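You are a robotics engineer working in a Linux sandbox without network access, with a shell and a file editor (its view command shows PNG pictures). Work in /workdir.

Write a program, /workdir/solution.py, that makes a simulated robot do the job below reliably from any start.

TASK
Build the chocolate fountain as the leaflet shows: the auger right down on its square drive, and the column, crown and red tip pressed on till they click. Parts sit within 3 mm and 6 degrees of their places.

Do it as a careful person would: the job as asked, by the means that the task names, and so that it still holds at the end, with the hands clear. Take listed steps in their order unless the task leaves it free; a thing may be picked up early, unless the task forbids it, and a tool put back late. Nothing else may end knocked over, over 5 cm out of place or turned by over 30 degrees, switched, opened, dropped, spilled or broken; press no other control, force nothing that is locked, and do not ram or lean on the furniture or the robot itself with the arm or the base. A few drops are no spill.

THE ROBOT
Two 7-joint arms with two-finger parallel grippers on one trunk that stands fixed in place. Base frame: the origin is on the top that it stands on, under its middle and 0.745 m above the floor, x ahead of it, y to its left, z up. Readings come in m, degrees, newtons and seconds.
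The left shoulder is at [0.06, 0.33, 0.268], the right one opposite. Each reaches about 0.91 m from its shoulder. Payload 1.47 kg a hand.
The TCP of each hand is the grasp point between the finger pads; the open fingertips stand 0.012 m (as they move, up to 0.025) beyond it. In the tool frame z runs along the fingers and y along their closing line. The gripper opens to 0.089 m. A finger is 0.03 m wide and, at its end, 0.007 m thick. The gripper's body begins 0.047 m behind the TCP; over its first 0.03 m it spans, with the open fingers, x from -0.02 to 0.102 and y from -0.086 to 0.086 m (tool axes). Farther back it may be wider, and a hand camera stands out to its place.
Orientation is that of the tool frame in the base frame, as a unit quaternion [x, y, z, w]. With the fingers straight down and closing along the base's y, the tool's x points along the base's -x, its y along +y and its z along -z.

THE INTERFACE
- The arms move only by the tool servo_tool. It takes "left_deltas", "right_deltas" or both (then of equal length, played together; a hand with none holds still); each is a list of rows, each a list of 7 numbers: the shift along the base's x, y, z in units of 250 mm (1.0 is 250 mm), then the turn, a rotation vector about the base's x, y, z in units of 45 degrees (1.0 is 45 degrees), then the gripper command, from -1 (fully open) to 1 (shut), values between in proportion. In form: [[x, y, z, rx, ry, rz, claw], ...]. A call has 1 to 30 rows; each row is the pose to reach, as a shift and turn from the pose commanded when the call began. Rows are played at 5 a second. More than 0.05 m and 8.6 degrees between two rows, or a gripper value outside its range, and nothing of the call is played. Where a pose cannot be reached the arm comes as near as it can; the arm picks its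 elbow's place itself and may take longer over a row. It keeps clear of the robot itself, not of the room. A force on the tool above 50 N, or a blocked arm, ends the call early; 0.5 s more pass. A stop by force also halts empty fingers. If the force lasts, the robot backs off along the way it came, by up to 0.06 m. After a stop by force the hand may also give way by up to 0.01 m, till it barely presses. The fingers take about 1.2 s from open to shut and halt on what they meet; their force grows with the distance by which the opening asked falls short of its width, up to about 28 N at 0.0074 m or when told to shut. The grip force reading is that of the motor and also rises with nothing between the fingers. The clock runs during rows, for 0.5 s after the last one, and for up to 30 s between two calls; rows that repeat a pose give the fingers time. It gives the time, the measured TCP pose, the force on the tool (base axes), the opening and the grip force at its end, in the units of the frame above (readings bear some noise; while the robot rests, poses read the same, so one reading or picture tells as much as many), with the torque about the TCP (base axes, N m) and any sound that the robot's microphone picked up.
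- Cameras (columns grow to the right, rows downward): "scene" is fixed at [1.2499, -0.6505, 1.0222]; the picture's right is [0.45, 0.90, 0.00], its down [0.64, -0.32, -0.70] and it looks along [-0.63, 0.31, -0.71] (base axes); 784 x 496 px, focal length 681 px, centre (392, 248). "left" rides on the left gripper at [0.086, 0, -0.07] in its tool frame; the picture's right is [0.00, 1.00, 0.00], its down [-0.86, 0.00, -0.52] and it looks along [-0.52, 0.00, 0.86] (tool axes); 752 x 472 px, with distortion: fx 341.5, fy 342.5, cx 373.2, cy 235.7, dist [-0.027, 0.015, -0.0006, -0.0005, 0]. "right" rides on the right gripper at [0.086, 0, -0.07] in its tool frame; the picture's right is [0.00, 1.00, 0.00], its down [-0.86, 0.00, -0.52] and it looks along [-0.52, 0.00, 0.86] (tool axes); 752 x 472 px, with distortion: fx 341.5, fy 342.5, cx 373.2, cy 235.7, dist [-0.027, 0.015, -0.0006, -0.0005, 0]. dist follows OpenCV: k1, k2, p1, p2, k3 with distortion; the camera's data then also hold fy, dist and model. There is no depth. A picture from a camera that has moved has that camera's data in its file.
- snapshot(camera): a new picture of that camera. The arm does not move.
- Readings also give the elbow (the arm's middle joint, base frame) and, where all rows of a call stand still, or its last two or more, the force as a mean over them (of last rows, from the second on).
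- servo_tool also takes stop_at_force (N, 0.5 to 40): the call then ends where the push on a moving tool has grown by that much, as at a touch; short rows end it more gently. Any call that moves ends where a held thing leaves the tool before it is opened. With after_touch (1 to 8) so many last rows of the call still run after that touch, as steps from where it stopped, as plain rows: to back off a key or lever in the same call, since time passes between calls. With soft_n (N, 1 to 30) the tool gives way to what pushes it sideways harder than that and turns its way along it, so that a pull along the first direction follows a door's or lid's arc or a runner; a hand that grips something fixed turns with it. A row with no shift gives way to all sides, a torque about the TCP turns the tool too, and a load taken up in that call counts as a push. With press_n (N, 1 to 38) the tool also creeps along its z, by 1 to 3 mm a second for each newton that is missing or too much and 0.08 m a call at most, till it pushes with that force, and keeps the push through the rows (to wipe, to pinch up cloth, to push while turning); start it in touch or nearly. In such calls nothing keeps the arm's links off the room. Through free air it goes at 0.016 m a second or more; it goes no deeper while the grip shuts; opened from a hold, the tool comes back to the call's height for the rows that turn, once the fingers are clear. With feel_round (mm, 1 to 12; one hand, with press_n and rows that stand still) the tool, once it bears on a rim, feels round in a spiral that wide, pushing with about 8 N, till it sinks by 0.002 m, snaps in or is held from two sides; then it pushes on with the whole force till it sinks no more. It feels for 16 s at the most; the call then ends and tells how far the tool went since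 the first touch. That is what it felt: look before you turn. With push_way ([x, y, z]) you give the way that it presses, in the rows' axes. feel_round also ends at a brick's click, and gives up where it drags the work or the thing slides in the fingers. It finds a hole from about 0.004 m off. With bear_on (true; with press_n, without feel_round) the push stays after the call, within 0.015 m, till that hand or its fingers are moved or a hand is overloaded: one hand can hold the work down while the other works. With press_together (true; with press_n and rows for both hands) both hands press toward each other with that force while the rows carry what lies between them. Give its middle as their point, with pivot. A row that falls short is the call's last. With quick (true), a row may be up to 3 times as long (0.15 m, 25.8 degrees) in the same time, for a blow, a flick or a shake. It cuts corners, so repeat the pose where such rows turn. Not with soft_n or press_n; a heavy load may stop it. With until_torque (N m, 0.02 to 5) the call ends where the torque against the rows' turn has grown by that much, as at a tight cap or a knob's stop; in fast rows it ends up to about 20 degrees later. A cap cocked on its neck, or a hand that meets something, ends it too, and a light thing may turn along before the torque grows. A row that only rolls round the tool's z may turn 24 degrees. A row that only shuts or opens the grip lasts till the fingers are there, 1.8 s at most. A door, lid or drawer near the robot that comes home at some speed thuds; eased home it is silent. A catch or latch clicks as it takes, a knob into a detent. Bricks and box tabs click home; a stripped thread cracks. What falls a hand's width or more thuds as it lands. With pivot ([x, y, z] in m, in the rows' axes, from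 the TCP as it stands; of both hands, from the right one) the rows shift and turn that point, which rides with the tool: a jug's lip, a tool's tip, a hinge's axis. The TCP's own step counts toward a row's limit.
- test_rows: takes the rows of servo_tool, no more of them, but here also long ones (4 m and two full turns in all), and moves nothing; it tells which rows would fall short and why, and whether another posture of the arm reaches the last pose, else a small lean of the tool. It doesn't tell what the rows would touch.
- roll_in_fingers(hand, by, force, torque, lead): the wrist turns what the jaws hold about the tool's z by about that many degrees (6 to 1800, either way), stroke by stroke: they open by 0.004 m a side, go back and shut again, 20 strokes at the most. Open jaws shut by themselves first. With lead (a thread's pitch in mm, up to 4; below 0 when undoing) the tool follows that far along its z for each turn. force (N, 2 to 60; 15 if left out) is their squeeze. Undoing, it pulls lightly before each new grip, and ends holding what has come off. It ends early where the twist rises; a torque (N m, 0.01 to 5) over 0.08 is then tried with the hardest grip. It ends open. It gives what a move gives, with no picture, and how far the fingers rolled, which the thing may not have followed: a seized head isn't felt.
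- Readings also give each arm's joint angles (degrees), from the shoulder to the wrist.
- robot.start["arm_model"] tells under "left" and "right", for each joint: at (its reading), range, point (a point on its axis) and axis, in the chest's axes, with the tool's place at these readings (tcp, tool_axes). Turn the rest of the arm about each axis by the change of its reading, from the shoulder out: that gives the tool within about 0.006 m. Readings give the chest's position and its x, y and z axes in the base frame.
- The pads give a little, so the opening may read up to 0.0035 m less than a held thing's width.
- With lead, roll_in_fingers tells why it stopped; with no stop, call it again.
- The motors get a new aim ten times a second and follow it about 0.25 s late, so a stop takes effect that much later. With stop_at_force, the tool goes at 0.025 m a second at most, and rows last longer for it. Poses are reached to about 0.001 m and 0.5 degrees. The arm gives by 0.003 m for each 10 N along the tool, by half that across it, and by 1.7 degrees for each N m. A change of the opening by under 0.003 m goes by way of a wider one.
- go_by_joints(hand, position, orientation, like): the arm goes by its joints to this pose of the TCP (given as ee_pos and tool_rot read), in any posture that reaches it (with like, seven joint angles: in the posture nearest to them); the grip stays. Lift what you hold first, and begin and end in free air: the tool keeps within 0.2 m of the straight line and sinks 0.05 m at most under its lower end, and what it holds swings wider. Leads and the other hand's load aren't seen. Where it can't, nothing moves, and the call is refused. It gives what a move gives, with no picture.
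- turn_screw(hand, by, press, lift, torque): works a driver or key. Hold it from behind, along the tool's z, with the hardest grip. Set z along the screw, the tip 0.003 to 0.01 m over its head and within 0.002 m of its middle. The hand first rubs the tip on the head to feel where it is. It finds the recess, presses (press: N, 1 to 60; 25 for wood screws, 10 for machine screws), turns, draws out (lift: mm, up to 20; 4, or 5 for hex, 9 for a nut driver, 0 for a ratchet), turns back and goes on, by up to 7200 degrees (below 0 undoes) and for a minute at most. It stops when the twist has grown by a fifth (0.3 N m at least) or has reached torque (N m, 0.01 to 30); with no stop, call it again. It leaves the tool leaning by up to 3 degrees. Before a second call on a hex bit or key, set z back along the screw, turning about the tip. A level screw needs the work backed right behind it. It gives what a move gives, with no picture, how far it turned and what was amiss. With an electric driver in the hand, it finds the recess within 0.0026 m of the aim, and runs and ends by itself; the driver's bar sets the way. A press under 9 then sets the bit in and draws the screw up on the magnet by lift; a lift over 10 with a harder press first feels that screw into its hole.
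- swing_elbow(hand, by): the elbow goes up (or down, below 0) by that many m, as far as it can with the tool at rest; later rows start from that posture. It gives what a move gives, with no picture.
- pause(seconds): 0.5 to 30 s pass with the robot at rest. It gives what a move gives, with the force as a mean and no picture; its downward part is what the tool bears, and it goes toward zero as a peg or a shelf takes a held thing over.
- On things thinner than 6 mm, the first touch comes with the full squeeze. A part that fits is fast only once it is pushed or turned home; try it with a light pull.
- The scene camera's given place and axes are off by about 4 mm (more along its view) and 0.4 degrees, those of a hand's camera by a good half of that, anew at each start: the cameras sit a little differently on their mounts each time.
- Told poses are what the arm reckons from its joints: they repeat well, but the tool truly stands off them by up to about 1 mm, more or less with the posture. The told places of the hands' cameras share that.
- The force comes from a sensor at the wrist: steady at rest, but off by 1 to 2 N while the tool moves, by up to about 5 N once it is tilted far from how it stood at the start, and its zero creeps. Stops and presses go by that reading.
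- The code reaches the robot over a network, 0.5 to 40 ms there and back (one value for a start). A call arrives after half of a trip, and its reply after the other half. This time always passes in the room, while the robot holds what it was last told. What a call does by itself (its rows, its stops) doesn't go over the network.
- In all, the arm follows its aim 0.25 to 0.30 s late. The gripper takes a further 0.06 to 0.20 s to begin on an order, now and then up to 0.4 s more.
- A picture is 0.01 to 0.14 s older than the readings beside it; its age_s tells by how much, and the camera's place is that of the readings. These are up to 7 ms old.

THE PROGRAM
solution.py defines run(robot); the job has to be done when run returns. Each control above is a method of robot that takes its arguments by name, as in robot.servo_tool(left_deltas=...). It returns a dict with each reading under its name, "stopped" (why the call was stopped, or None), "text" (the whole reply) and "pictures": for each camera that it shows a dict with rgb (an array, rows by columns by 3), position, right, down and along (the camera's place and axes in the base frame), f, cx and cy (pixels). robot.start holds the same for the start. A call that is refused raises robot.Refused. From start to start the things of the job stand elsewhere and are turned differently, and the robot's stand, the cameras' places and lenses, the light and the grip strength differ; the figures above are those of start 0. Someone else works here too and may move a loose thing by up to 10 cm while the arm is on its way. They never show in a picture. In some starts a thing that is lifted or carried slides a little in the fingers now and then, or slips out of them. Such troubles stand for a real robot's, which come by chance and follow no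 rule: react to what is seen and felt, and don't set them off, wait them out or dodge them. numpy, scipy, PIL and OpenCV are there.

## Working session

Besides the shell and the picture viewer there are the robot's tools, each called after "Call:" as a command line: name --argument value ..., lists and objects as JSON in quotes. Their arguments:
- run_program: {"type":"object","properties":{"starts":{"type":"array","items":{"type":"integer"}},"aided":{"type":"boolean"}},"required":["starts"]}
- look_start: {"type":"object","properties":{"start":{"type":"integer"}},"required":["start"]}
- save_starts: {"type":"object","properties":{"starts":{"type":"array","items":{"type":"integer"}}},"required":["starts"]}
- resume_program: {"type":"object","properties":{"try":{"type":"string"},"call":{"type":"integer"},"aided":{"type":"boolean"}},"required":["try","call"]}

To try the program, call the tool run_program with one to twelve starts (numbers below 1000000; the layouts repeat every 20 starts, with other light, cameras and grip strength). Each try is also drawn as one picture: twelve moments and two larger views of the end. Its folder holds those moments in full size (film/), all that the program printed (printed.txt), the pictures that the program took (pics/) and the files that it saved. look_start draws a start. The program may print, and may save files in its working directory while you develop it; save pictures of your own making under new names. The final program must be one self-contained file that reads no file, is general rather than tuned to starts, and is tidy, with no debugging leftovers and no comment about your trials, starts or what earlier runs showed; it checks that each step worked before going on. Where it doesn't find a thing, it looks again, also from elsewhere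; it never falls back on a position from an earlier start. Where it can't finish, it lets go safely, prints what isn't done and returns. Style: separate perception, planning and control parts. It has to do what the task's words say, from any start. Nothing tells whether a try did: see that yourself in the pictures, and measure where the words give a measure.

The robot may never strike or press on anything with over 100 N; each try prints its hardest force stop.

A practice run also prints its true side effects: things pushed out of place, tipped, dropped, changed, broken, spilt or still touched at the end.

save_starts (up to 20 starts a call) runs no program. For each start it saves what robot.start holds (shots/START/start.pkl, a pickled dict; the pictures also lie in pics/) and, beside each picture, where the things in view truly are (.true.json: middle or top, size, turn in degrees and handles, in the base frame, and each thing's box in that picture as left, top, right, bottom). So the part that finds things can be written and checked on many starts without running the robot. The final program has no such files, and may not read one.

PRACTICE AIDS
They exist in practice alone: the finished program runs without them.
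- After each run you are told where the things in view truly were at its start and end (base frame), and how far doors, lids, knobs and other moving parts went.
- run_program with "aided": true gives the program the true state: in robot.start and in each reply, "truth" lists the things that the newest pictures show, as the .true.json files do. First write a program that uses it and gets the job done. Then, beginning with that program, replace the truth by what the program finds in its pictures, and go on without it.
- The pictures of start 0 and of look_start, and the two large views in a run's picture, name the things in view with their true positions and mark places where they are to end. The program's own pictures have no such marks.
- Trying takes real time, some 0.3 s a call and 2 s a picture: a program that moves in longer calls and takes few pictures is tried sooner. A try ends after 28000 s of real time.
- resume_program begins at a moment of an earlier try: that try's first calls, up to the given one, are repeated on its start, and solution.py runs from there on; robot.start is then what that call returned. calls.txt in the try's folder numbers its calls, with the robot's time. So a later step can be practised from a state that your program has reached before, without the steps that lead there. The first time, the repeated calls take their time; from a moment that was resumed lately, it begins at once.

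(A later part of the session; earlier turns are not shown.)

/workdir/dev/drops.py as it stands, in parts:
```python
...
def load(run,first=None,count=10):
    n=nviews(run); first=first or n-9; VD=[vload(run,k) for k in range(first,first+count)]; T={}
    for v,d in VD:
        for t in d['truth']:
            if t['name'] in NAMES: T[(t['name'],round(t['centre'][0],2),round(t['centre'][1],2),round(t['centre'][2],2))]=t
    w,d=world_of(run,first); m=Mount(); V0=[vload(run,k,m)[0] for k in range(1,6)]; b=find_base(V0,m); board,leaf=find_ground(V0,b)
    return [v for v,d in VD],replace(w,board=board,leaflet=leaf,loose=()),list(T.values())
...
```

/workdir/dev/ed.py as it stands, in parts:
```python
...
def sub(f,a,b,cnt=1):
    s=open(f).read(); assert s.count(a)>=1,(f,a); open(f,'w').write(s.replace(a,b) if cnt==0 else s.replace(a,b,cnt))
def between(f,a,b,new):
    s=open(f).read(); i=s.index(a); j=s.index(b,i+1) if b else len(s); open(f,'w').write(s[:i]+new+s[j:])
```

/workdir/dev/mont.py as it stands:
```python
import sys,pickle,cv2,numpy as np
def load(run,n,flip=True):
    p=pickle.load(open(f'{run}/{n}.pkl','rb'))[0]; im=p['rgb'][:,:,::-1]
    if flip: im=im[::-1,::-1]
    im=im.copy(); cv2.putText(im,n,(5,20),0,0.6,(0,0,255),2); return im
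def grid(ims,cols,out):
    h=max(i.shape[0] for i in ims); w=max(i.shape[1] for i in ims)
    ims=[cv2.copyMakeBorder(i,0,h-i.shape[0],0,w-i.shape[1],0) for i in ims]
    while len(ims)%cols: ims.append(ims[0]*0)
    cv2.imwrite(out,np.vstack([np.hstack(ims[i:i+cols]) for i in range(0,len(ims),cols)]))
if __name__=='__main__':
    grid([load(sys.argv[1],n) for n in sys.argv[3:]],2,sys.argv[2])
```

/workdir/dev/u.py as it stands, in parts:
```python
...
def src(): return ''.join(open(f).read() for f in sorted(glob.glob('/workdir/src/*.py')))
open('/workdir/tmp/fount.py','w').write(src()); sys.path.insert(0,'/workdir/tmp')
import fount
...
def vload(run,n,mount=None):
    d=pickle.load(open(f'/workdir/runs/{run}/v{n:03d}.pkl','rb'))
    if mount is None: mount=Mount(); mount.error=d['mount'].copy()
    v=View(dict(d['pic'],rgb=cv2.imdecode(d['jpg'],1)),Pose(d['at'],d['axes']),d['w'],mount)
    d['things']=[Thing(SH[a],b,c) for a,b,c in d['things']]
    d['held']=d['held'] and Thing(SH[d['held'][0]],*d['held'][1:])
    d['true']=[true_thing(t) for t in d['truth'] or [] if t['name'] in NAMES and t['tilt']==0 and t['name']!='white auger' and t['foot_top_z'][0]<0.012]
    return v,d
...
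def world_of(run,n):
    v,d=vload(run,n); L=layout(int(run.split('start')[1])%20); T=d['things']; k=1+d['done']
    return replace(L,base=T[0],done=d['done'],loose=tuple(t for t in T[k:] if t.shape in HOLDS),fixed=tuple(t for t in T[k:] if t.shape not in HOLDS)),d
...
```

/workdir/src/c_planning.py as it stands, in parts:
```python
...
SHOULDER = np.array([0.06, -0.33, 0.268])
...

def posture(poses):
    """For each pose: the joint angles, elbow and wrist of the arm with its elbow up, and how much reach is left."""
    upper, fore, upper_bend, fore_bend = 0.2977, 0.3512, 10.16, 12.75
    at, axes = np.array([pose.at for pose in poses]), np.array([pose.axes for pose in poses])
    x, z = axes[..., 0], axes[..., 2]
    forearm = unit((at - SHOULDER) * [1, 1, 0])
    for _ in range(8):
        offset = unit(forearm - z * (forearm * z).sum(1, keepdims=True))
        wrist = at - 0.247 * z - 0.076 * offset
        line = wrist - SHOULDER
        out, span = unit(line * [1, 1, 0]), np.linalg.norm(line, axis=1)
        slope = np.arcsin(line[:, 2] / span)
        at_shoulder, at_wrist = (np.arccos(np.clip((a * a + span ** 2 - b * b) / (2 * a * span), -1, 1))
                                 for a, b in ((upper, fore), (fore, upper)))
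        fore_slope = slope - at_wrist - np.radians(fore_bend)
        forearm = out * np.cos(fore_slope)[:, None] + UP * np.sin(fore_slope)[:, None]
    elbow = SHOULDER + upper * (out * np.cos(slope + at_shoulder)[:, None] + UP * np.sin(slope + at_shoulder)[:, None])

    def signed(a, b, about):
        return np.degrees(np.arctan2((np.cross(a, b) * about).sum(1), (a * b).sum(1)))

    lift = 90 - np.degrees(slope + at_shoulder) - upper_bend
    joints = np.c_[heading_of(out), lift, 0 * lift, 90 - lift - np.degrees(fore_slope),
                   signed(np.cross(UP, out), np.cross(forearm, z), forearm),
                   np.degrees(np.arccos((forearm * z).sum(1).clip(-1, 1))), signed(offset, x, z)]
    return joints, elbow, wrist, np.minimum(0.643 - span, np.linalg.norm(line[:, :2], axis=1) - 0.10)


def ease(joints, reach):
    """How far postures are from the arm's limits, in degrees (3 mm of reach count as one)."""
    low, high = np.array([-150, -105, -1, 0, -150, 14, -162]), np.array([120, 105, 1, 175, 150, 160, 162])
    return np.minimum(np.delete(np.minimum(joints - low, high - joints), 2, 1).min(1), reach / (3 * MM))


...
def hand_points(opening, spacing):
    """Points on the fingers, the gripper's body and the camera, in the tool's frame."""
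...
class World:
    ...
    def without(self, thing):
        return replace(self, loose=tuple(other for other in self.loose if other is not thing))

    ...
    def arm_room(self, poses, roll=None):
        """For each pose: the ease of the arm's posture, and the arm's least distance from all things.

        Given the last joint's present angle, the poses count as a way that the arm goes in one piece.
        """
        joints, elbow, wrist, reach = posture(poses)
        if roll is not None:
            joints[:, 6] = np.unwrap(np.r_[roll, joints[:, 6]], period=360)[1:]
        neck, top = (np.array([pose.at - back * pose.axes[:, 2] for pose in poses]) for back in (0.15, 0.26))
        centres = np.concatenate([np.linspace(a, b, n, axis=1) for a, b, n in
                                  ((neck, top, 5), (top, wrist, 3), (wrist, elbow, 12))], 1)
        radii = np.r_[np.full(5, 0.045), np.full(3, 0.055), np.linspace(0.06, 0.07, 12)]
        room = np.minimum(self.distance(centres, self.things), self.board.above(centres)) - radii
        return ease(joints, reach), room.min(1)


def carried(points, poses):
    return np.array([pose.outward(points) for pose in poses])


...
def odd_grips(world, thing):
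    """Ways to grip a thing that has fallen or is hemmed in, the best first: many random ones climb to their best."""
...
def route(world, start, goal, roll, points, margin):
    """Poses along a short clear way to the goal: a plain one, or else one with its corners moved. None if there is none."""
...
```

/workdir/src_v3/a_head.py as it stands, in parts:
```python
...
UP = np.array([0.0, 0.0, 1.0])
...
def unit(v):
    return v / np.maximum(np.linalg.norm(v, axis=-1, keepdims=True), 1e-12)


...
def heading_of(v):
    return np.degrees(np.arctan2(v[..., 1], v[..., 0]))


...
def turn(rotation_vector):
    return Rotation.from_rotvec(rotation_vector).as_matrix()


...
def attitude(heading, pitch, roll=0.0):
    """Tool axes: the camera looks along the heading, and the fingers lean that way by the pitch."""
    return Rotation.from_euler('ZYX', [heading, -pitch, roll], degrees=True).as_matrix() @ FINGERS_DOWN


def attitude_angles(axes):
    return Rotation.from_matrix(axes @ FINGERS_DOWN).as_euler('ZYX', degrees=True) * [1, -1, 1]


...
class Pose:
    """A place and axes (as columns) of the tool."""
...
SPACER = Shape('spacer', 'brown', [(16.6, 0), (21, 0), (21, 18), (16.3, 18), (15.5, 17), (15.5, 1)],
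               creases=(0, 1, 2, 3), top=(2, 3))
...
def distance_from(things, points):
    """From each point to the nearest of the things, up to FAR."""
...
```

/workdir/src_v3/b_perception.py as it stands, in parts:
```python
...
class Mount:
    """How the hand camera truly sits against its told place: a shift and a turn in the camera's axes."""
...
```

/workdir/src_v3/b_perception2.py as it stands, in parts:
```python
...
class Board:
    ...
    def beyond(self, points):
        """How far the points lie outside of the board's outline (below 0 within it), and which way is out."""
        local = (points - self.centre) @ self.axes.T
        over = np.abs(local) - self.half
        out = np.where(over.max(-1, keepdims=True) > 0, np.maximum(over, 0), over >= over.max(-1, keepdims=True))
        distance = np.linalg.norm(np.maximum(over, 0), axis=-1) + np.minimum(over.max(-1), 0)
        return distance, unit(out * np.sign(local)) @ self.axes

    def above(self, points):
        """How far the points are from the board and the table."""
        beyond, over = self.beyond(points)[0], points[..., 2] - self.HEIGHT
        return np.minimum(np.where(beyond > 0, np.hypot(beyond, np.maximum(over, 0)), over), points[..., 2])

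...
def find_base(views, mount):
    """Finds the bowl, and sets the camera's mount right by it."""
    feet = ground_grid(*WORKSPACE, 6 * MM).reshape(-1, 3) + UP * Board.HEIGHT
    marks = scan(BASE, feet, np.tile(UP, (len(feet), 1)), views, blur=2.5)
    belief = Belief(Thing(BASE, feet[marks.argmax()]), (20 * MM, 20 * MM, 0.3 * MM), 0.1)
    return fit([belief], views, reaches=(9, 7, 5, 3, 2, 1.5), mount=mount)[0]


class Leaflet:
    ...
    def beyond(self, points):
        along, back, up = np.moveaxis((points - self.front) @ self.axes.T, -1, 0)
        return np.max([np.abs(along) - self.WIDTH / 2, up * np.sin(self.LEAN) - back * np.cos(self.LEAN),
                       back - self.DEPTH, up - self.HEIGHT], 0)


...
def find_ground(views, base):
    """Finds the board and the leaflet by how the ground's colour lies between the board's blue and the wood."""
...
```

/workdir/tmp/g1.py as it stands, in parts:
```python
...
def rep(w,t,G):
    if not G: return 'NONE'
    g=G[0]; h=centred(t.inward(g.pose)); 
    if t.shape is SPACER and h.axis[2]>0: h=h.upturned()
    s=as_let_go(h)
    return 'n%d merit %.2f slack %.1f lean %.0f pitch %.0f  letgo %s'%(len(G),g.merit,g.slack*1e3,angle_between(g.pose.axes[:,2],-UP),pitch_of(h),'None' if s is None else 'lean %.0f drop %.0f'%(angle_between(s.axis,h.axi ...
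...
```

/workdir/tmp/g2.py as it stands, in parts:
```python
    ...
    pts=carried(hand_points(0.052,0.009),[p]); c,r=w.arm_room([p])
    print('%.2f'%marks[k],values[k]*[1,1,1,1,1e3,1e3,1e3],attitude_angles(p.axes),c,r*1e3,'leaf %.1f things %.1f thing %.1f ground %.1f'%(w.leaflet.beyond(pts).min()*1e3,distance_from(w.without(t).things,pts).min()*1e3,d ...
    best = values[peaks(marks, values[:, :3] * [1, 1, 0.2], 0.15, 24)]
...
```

```bash
cd /workdir && cat > dev/fk.py <<'E'
import sys; sys.path.insert(0,'/workdir/dev')
from u import *
M=pickle.load(open('/workdir/shots/17/start.pkl','rb'))['arm_model']['right']
def fk(q):
    P=np.array(M['point']+[M['tcp']],float)+[0,0,0.268]; A=np.array(M['axis'],float); R=np.array(M['tool_axes'],float).T
    for k in range(7):
        T=turn(unit(A[k])*np.radians(q[k]-M['at'][k])); c=P[k].copy()
        P[k+1:]=c+(P[k+1:]-c)@T.T; A[k+1:]=A[k+1:]@T.T; R=T@R
    return P,Pose(P[7],R)
def room(w,pose,wrist,elbow):
    c=np.linspace(wrist,elbow,12); return np.round(distance_from(w.things,c)*1e3)
E
cat > tmp/k1.py <<'E'
import sys; sys.path.insert(0,'/workdir/dev')
from fk import *
w,d=world_of('014_start77',35)
for q in ([3,75,38,47,-7,24,-47],[5,74,32,47,2,24,-52],[-7,72,52,59,-45,24,-17],[-10,79,64,56,-60,30,-15],[-4,76,56,49,-36,29,-33]):
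    P,p=fk(q); j,e,wr,r=posture([p])
    print(q,p.at*1e3,attitude_angles(p.axes),'\n real elbow',P[3]*1e3,'wrist',P[4]*1e3,room(w,p,P[4],P[3]),'\n plan',j[0].round(),e[0]*1e3,wr[0]*1e3,r*1e3,room(w,p,wr[0],e[0]),w.arm_room([p]))
w,d=world_of('014_start67',7)
a=Pose(np.array([808.9,-170.1,98.7])/1e3,attitude(21.2,33.6,12.8)); b=Pose(np.array([596.5,-94.4,83.9])/1e3,attitude(-29.9,48.9,-0.4))
w=w.without([t for t in w.loose if t.shape is SPACER and t.foot[0]>0.8][0])
ps=route(w,a,b,148,hand_points(0.042,0.02),0.02); print(posture(ps)[0].round()); print(np.array([p.at for p in ps]))
E
OMP_NUM_THREADS=1 python tmp/k1.py
```

```text
[3, 75, 38, 47, -7, 24, -47] [849.01  -9.04 107.04] [-123.56  -48.27    5.32] 
 real elbow [ 351.63 -282.38  303.87] wrist [ 665.51 -144.07  228.62] [100.  95.  75.  63.  65.  78.  98. 100. 100. 100. 100. 100.] 
 plan [ 19.  70.   0.  44.  48.  30. -70.] [ 337.35 -233.56  317.  ] [ 662.37 -120.56  246.74] [4.9] [100. 100. 100.  98. 100. 100. 100. 100. 100. 100. 100. 100.] (array([1.63]), array([0.03]))
[5, 74, 32, 47, 2, 24, -52] [849.72 -16.1   97.27] [-122.79  -47.35    6.1 ] 
 real elbow [ 350.37 -276.7   305.96] wrist [ 665.24 -144.    224.91] [100.  95.  75.  64.  66.  79.  99. 100. 100. 100. 100. 100.] 
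 plan [ 19.  71.   0.  44.  47.  30. -70.] [ 338.56 -235.46  313.72] [ 663.65 -125.12  239.67] [4.9] [100. 100. 100.  92.  94. 100. 100. 100. 100. 100. 100. 100.] (array([1.63]), array([0.03]))
[-7, 72, 52, 59, -45, 24, -17] [829.47 -11.73 137.59] [-126.95  -45.84    6.95] 
 real elbow [ 351.53 -324.14  327.79] wrist [ 653.03 -159.77  254.35] [100.  79.  64.  58.  66.  85. 100. 100. 100. 100. 100. 100.] 
 plan [ 21.  59.   0.  59.  43.  24. -64.] [ 319.8  -229.67  373.19] [ 635.26 -107.85  278.39] [26.25] [100. 100. 100. 100. 100. 100. 100. 100. 100. 100. 100. 100.] (array([8.75]), array([0.03]))
[-10, 79, 64, 56, -60, 30, -15] [831.69 -15.77 128.1 ] [-125.29  -45.23    7.45] 
 real elbow [ 355.76 -334.26  301.29] wrist [ 660.41 -168.39  246.62] [ 99.  72.  53.  41.  49.  70.  97. 100. 100. 100. 100. 100.] 
 plan [ 21.  61.   0.  58.  44.  25. -65.] [ 323.19 -231.39  366.14] [ 639.95 -112.7   271.71] [23.66] [100. 100. 100. 100. 100. 100. 100. 100. 100. 100. 100. 100.] (array([7.89]), array([0.03]))
[-4, 76, 56, 49, -36, 29, -33] [844.2   -4.37 154.5 ] [-120.91  -48.28    7.47] 
 real elbow [ 353.72 -306.94  310.38] wrist [ 667.87 -156.34  266.29] [100.  93.  73.  63.  65.  80. 100. 100. 100. 100. 100. 100.] 
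 plan [ 19.  64.   0.  48.  46.  31. -68.] [ 330.11 -234.37  348.76] [ 656.58 -118.77  290.5 ] [9.73] [100. 100. 100. 100. 100. 100. 100. 100. 100. 100. 100. 100.] (array([3.24]), array([0.03]))
[[  9.  51.   0.  74.  40.  31. 133.]
 [  9.  47.   0.  74.  37.  34. 137.]
 [  8.  44.   0.  73.  33.  38. 141.]
 [  8.  44.   0.  73.  33.  38. 141.]
 [  7.  37.   0.  85.  37.  31. 138.]
 [  6.  31.   0.  95.  40.  25. 136.]
 [  5.  26.   0. 103.  43.  21. 133.]
 [  4.  21.   0. 110.  47.  17. 129.]
 [  3.  18.   0. 116.  49.  13. 121.]
 [  3.  15.   0. 117.  40.  12. 100.]
 [  1.  14.   0. 115.  29.  12.  75.]
 [ -3.  12.   0. 116.  27.  12.  56.]
 [ -3.  12.   0. 116.  27.  12.  56.]
 [ -2.  13.   0. 111.   7.  13.  20.]
 [ -0.  12.   0. 113. -13.  12.  -8.]
 [  3.  10.   0. 118. -44.  11. -32.]
 [  7.   6.   0. 129. -82.  14. -70.]
 [ 15.   6.   0. 129. -82.  23. -73.]
 [ 23.   9.   0. 126. -77.  32. -70.]
 [ 30.  12.   0. 121. -72.  40. -68.]
 [ 36.  17.   0. 115. -67.  49. -67.]
 [ 36.  17.   0. 115. -67.  49. -67.]
 [ 36.  20.   0. 115. -70.  47. -62.]
 [ 35.  24.   0. 115. -74.  46. -58.]
 [ 35.  28.   0. 114. -77.  45. -53.]]
[[ 0.81 -0.17  0.1 ]
 [ 0.81 -0.17  0.14]
 [ 0.81 -0.17  0.18]
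 [ 0.81 -0.17  0.18]
 [ 0.79 -0.2   0.18]
 [ 0.76 -0.23  0.18]
 [ 0.74 -0.26  0.18]
 [ 0.71 -0.29  0.18]
 [ 0.69 -0.31  0.18]
 [ 0.67 -0.34  0.18]
 [ 0.64 -0.37  0.18]
 [ 0.62 -0.4   0.18]
 [ 0.62 -0.4   0.18]
 [ 0.62 -0.36  0.18]
 [ 0.61 -0.32  0.18]
 [ 0.61 -0.29  0.18]
 [ 0.61 -0.25  0.18]
 [ 0.61 -0.21  0.18]
 [ 0.6  -0.17  0.18]
 [ 0.6  -0.13  0.18]
 [ 0.6  -0.09  0.18]
 [ 0.6  -0.09  0.18]
 [ 0.6  -0.09  0.15]
 [ 0.6  -0.09  0.12]
 [ 0.6  -0.09  0.08]]
```

```bash
cd /workdir && cat dev/ed.py && cat > tmp/e1.py <<'E'
import sys; sys.path.insert(0,'/workdir/dev')
from ed import *
between(C,'def posture(poses):','def ease(joints','''def posture(poses, swerve=0.0):
    """For each pose: the joint angles, elbow and wrist of the arm with its elbow up, and how much reach is left.

    With a swerve of 1 the elbow lies in the plane of the tool instead, where it tends to go at full stretch.
    """
    upper, fore, upper_bend, fore_bend = 0.2977, 0.3512, np.radians(10.16), np.radians(12.75)
    at, axes = np.array([pose.at for pose in poses]), np.array([pose.axes for pose in poses])
    x, z = axes[..., 0], axes[..., 2]
    forearm = unit((at - SHOULDER) * [1, 1, 0])

    def square_to(a, b):
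        return unit(a - b * (a * b).sum(-1, keepdims=True))

    def signed(a, b, about):
        return np.degrees(np.arctan2((np.cross(a, b) * about).sum(1), (a * b).sum(1)))

    for _ in range(8):
        offset = square_to(forearm, z)
        wrist = at - 0.247 * z - 0.076 * offset
        line, span = unit(wrist - SHOULDER), np.linalg.norm(wrist - SHOULDER, axis=1, keepdims=True)
        bulge = unit((1 - swerve) * square_to(UP, line) - swerve * square_to(z, line))
        at_shoulder, at_wrist = (np.arccos(np.clip((a * a + span ** 2 - b * b) / (2 * a * span), -1, 1))
                                 for a, b in ((upper, fore), (fore, upper)))
        forearm = line * np.cos(at_wrist + fore_bend) - bulge * np.sin(at_wrist + fore_bend)
    elbow = SHOULDER + upper * (line * np.cos(at_shoulder) + bulge * np.sin(at_shoulder))
    lift = np.degrees(np.arccos(line[:, 2:]) - at_shoulder - upper_bend)
    joints = np.c_[heading_of(line), lift, 0 * lift, np.degrees(at_shoulder + at_wrist + upper_bend + fore_bend),
                   signed(np.cross(bulge, line), np.cross(forearm, z), forearm),
                   np.degrees(np.arccos((forearm * z).sum(1).clip(-1, 1))), signed(offset, x, z)]
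    return joints, elbow, wrist, np.minimum(0.643 - span[:, 0], np.linalg.norm((wrist - SHOULDER)[:, :2], axis=1) - 0.10)


''')
sub(C,'''        centres = np.concatenate([np.linspace(a, b, n, axis=1) for a, b, n in
                                  ((neck, top, 5), (top, wrist, 3), (wrist, elbow, 12))], 1)
        radii = np.r_[np.full(5, 0.045), np.full(3, 0.055), np.linspace(0.06, 0.07, 12)]
''','''        _, other_elbow, other_wrist, _ = posture(poses, np.interp(reach, [0.02, 0.10], [1, 0])[:, None])
        centres = np.concatenate([np.linspace(a, b, n, axis=1) for a, b, n in
                                  ((neck, top, 5), (top, wrist, 3), (wrist, elbow, 12), (other_wrist, other_elbow, 12))], 1)
        radii = np.r_[np.full(5, 0.045), np.full(3, 0.055), np.tile(np.linspace(0.06, 0.07, 12), 2)]
''')
E
python tmp/e1.py && OMP_NUM_THREADS=1 python tmp/k1.py | head -15; cat tmp/g1.py | head -30
```

```text
A,B,B2,C,D=('/workdir/src/'+n for n in ('a_head.py','b_perception.py','b_perception2.py','c_planning.py','d_control.py'))
def sub(f,a,b,cnt=1):
    s=open(f).read(); assert s.count(a)>=1,(f,a); open(f,'w').write(s.replace(a,b) if cnt==0 else s.replace(a,b,cnt))
def between(f,a,b,new):
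    s=open(f).read(); i=s.index(a); j=s.index(b,i+1) if b else len(s); open(f,'w').write(s[:i]+new+s[j:])
[3, 75, 38, 47, -7, 24, -47] [849.01  -9.04 107.04] [-123.56  -48.27    5.32] 
 real elbow [ 351.63 -282.38  303.87] wrist [ 665.51 -144.07  228.62] [100.  95.  75.  63.  65.  78.  98. 100. 100. 100. 100. 100.] 
 plan [ 19.  70.   0.  44.  48.  30. -70.] [ 337.35 -233.56  317.  ] [ 662.37 -120.56  246.74] [4.9] [100. 100. 100.  98. 100. 100. 100. 100. 100. 100. 100. 100.] (array([1.63]), array([0.01]))
[5, 74, 32, 47, 2, 24, -52] [849.72 -16.1   97.27] [-122.79  -47.35    6.1 ] 
 real elbow [ 350.37 -276.7   305.96] wrist [ 665.24 -144.    224.91] [100.  95.  75.  64.  66.  79.  99. 100. 100. 100. 100. 100.] 
 plan [ 19.  71.   0.  44.  47.  30. -70.] [ 338.56 -235.46  313.72] [ 663.65 -125.12  239.67] [4.9] [100. 100. 100.  92.  94. 100. 100. 100. 100. 100. 100. 100.] (array([1.63]), array([0.]))
[-7, 72, 52, 59, -45, 24, -17] [829.47 -11.73 137.59] [-126.95  -45.84    6.95] 
 real elbow [ 351.53 -324.14  327.79] wrist [ 653.03 -159.77  254.35] [100.  79.  64.  58.  66.  85. 100. 100. 100. 100. 100. 100.] 
 plan [ 21.  59.   0.  59.  43.  24. -64.] [ 319.8  -229.67  373.19] [ 635.26 -107.85  278.39] [26.25] [100. 100. 100. 100. 100. 100. 100. 100. 100. 100. 100. 100.] (array([8.75]), array([0.03]))
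[-10, 79, 64, 56, -60, 30, -15] [831.69 -15.77 128.1 ] [-125.29  -45.23    7.45] 
 real elbow [ 355.76 -334.26  301.29] wrist [ 660.41 -168.39  246.62] [ 99.  72.  53.  41.  49.  70.  97. 100. 100. 100. 100. 100.] 
 plan [ 21.  61.   0.  58.  44.  25. -65.] [ 323.19 -231.39  366.14] [ 639.95 -112.7   271.71] [23.66] [100. 100. 100. 100. 100. 100. 100. 100. 100. 100. 100. 100.] (array([7.89]), array([0.03]))
[-4, 76, 56, 49, -36, 29, -33] [844.2   -4.37 154.5 ] [-120.91  -48.28    7.47] 
 real elbow [ 353.72 -306.94  310.38] wrist [ 667.87 -156.34  266.29] [100.  93.  73.  63.  65.  80. 100. 100. 100. 100. 100. 100.] 
 plan [ 19.  64.   0.  48.  46.  31. -68.] [ 330.11 -234.37  348.76] [ 656.58 -118.77  290.5 ] [9.73] [100. 100. 100. 100. 100. 100. 100. 100. 100. 100. 100. 100.] (array([3.24]), array([0.03]))
import sys; sys.path.insert(0,'/workdir/dev')
from u import *
from multiprocessing import Pool
def rep(w,t,G):
    if not G: return 'NONE'
    g=G[0]; h=centred(t.inward(g.pose)); 
    if t.shape is SPACER and h.axis[2]>0: h=h.upturned()
    s=as_let_go(h)
    return 'n%d merit %.2f slack %.1f lean %.0f pitch %.0f  letgo %s'%(len(G),g.merit,g.slack*1e3,angle_between(g.pose.axes[:,2],-UP),pitch_of(h),'None' if s is None else 'lean %.0f drop %.0f'%(angle_between(s.axis,h.axis),length(s.middle-h.middle)*1e3))
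def hem(n):
    w=layout(n); out=[]
    for t in w.loose:
        if t.shape in(AUGER,COLUMN): continue
        if not grips(w,t,ANY_PITCH):
            t0=time.time(); G=odd_grips(w,t); out.append('%d %s %s t%.0f: %s %.0fs'%(n,t.shape.name,np.round(t.foot*1e3),t.tilt,rep(w,t,G),time.time()-t0))
    return out
def lie(a):
    name,tilt,k=a; s=SH[name]; r=np.random.default_rng(k); w=layout(k%20); done=max(i for i,x in enumerate(STEPS) if x.shape is s)
    w=replace(w,done=done,loose=tuple(t for t in w.loose if any(x.shape is t.shape for x in STEPS[done+1:])))
    while 1:
        ax=level(r.uniform(0,360))*np.sin(np.radians(tilt))+UP*np.cos(np.radians(tilt)); m=w.base.foot+np.r_[r.uniform(-.25,.25),r.uniform(-.08,.2),0]
        t=Thing(s,m-ax*s.height/2,ax); t=t.shifted(UP*(0.01-skin_points(t)[:,2].min()+(0.002 if s is AUGER else 0)))
        if distance_from(w.things,skin_points(t)).min()>0.003: break
    w=w.with_loose(t); t0=time.time(); G=any_grips(w,t)
    return ['%s tilt %d %s gap %.0f: %s %.0fs'%(name,tilt,np.round(t.middle*1e3),distance_from(w.without(t).things,skin_points(t)).min()*1e3,rep(w,t,G),time.time()-t0)]
if __name__=='__main__':
  with Pool(2) as p:
    R=p.map(hem,range(20)) if sys.argv[1]=='hem' else p.map(lie,[(n,t,k) for n,t in (('spacer',90),('red tip',90),('column',90),('auger',90),('crown',180),('red tip',180)) for k in range(6 if t<180 else 2)],1)
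  for r in R:
    for l in r: print(l)
```

```bash
cd /workdir && cat > tmp/g3.py <<'E'
import sys; sys.path.insert(0,'/workdir/dev'); sys.path.insert(0,'/workdir/tmp')
from u import *
from g1 import rep
run='014_start77'
m=Mount(); V0=[vload(run,k,m)[0] for k in range(1,6)]; b=find_base(V0,m); board,leaf=find_ground(V0,b)
for n in (6,13,35):
    w,d=world_of(run,n); w=replace(w,board=board,leaflet=leaf)
    t=[t for t in w.loose if t.shape is SPACER and t.foot[0]>0.8][0]; G=odd_grips(w,t)
    print(w.done,t.foot*1e3,rep(w,t,G))
    for g in G[:4]:
        p=g.pose; pts=carried(hand_points(0.052,0.009),[p]); c,r=w.arm_room([p])
        print('   ',p.at*1e3,attitude_angles(p.axes),'%.2f'%g.merit,'slack %.1f'%(g.slack*1e3),c,r*1e3,'leaf %.1f things %.1f thing %.1f ground %.1f'%(w.leaflet.beyond(pts).min()*1e3,distance_from(w.without(t).things,pts).min()*1e3,distance_from([t],pts).min()*1e3,w.board.above(pts).min()*1e3),np.round(posture([p])[0][0]))
print(leaf.front,leaf.axes,board.centre,board.half,[(t.shape.name,np.round(t.foot*1e3)) for t in w.things])
E
OMP_NUM_THREADS=1 python tmp/g3.py; grep -n "class Leaflet" -A32 src/b_perception2.py; grep -n "HOVER take" runs/013_start57/log.txt | cut -c1-150; grep -n "8[34][0-9]\.[0-9] " runs/013_start57/log.txt | cut -c1-220 | tail -12
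```

```text
0 [846.89   1.36   0.  ] NONE
2 [846.89   1.36   0.  ] n17 merit -0.38 slack -2.1 lean 46 pitch -45  letgo lean 0 drop 0
    [840.32  -5.6   32.13] [-120.77  -45.2     6.66] -0.38 slack -2.1 [-0.07] [8.36] leaf 2.1 things 3.6 thing 4.5 ground 3.2 [ 20.  79.   0.  38.  47.  29. -72.]
    [840.8   -3.87  35.06] [-122.96  -48.67    6.05] -0.52 slack -2.1 [0.87] [7.86] leaf 2.3 things 3.3 thing 5.0 ground 6.9 [ 21.  78.   0.  42.  55.  26. -78.]
    [841.92  -3.89  29.98] [-121.32  -44.68    6.1 ] -0.78 slack -2.9 [-0.94] [10.86] leaf 0.6 things 1.5 thing 4.0 ground 1.2 [ 20.  82.   0.  34.  44.  31. -68.]
    [843.04  -3.45  37.95] [40.1  42.71  3.54] -0.82 slack -1.7 [-0.39] [18.86] leaf 2.0 things 4.4 thing 5.0 ground 7.7 [ 21.  80.   0.  37.  37.  29. 132.]
6 [847.31   1.54   0.  ] n17 merit -0.65 slack -1.1 lean 43 pitch 43  letgo lean 0 drop 0
    [840.92  -5.42  34.77] [45.8  43.3   0.77] -0.65 slack -1.1 [-0.04] [8.07] leaf 2.9 things 4.0 thing 5.0 ground 5.1 [ 20.  79.   0.  38.  40.  29. 124.]
    [838.61  -7.51  29.58] [45.02 40.36  0.68] -0.73 slack -2.2 [-0.48] [11.47] leaf 1.3 things 1.5 thing 5.0 ground 2.6 [ 20.  80.   0.  36.  34.  31. 131.]
    [843.63  -2.66  33.22] [-136.42  -43.47   -1.71] -0.84 slack -2.7 [-0.75] [7.77] leaf 0.2 things 2.9 thing 5.0 ground 6.0 [ 21.  81.   0.  35.  38.  29. -52.]
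    [837.34  -9.28  30.11] [-127.15  -38.27    4.07] -1.30 slack -2.2 [-0.98] [15.26] leaf 1.3 things 6.0 thing 5.0 ground 1.5 [ 20.  81.   0.  34.  30.  34. -52.]
[ 0.59 -0.    0.  ] [[1. 0. 0.]
 [0. 1. 0.]
 [0. 0. 1.]] [ 0.59 -0.2   0.  ] [0.16 0.31] [('base', array([ 592., -254.,   10.])), ('column', array([ 592., -254.,   64.])), ('auger', array([ 592., -254.,   64.])), ('spacer', array([ 592., -254.,   84.])), ('large tier', array([ 592., -254.,  102.])), ('spacer', array([ 592., -254.,  128.])), ('medium tier', array([ 592., -254.,  146.])), ('crown', array([ 775., -275.,   10.])), ('red tip', array([ 726., -190.,   10.])), ('spacer', array([847.,   2.,   0.])), ('small tier', array([307., -11.,   4.])), ('cup', array([821., -85.,  10.])), ('peg', array([ 391., -305.,   10.]))]
136:class Leaflet:
137-    """The leaflet on its easel, given by the middle and the heading of its bottom edge."""
138-    WIDTH, DEPTH, HEIGHT, LEAN = 0.42, 0.2, 0.27, np.radians(26)
139-
140-    def __init__(self, front, heading):
141-        self.front, self.axes = np.r_[front, 0.0], np.array([level(heading), level(heading + 90), UP])
142-
143-    def face(self):
144-        """Points all over its face."""
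145-        along, up = np.mgrid[-self.WIDTH / 2:self.WIDTH / 2:20j, -0.005:self.HEIGHT:20j].reshape(2, -1)
146-        return self.front + np.c_[along, up * np.tan(self.LEAN), up] @ self.axes
147-
148-    def beyond(self, points):
149-        along, back, up = np.moveaxis((points - self.front) @ self.axes.T, -1, 0)
150-        return np.max([np.abs(along) - self.WIDTH / 2, up * np.sin(self.LEAN) - back * np.cos(self.LEAN),
151-                       back - self.DEPTH, up - self.HEIGHT], 0)
152-
153-
154-def find_board(places, blue, base):
155-    """The rectangle round the blue patch on which the bowl stands."""
156-    from_base = np.linalg.norm(places[..., :2] - base.foot[:2], axis=2)
157-    mask = cv2.morphologyEx(np.uint8(blue | (from_base < BASE.radius)), cv2.MORPH_OPEN, np.ones((9, 9)))
158-    labels = cv2.connectedComponents(mask)[1]
159-    patch = places[labels == labels.flat[from_base.argmin()]]
160-    heading = cv2.minAreaRect(np.float32(patch[:, :2]))[2]
161-    axes = np.array([level(heading), level(heading + 90)])
162-    local, sides = patch @ axes.T, []
163-    for k in (0, 1):
164-        strip = np.round(local[:, 1 - k] / 0.01)
165-        ends = np.array([(local[strip == s, k].min(), local[strip == s, k].max()) for s in np.unique(strip)])
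166-        sides.append((np.percentile(ends[:, 0], 30) - CELL, np.percentile(ends[:, 1], 70) + CELL))
167-    return Board((np.mean(sides, 1) @ axes)[:2], heading, np.ptp(sides, axis=1))
168-
28: 54.1 #13 HOVER take k 4 merit 2.00 slack 17.2
52: 82.1 #29 HOVER take k 0 merit 1.29 slack 10.9
83:133.3 #52 HOVER take k 0 merit 2.00 slack 10.1
109:171.4 #70 HOVER take k 0 merit 1.83 slack 10.8
133:201.7 #86 HOVER take k 1 merit 1.78 slack 4.9
265:360.1 #177 HOVER take k 0 merit 1.78 slack 10.1
294:392.1 #198 HOVER take k 0 merit 1.66 slack 11.4
322:438.5 #218 HOVER take k 0 merit 0.51 slack 0.0
386:535.9 #265 HOVER take k 0 merit 1.34 slack 9.8
411:565.8 #282 HOVER take k 0 merit 1.74 slack 13.2
437:594.0 #300 HOVER take k 0 merit 1.45 slack 11.1
462:627.8 #317 HOVER take k 0 merit 1.00 slack 7.6
18: 20.7 #12     spacer@[846.4   1.    0. ] t0.0 s0.68
258:347.0 #176     spacer@[846.1   1.3   0. ] t0.0 s0.67
320:437.5 #217 travel<hover<take [837.2  -9.8  97.3] [-122.8  -47.     2.4] F [ 0.  -0.1 -0.9] w52.0 q [-148, -73, 144, 43, 85, 46, -77]   
321:438.5 #218 raise_elbow<travel<hover [837.6  -9.7  97.2] [-122.8  -47.     2.3] F [ 0.2 -0.2 -0.2] w52.0 q [-151, -72, 153, 43, 76, 42, -76]   
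324:438.5 #219    locate sight<take spacer@[845.7  -0.3   0. ] t0.1 s0.59 err[ 0.6 -1.3  0. ] tt0 moved [-0.5 -1.6  0. ] 0.1deg
325:440.4 #220 move<take [836.8 -10.8  96.5] [-122.8  -47.     2.3] F [-0.1 -0.3 -0.4] w52.0 q    
326:443.6 #221 feel<take [837.5 -11.6  37.6] [-122.8  -46.5    2.1] F [ 0.  -0.1 -0.6] w52.0 q    
328:443.6 #222    locate sight<take spacer@[845.6  -0.4  -0.4] t0.1 s0.41 err[ 0.6 -1.4 -0.4] tt0 moved [ 0.  -0.1 -0.4] 0.1deg
329:445.1 #223 set_opening<take [837.6 -11.8  38.1] [-122.9  -46.6    2. ] F [-0.1 -0.3  0.2] w40.0 q    
330:446.4 #224 move<come_out<take [837.5 -11.6  97.1] [-122.9  -46.6    2. ] F [ 0.3 -0.3 -0.7] w39.6 q   foot[846.1  -0.6  59. ]  
```

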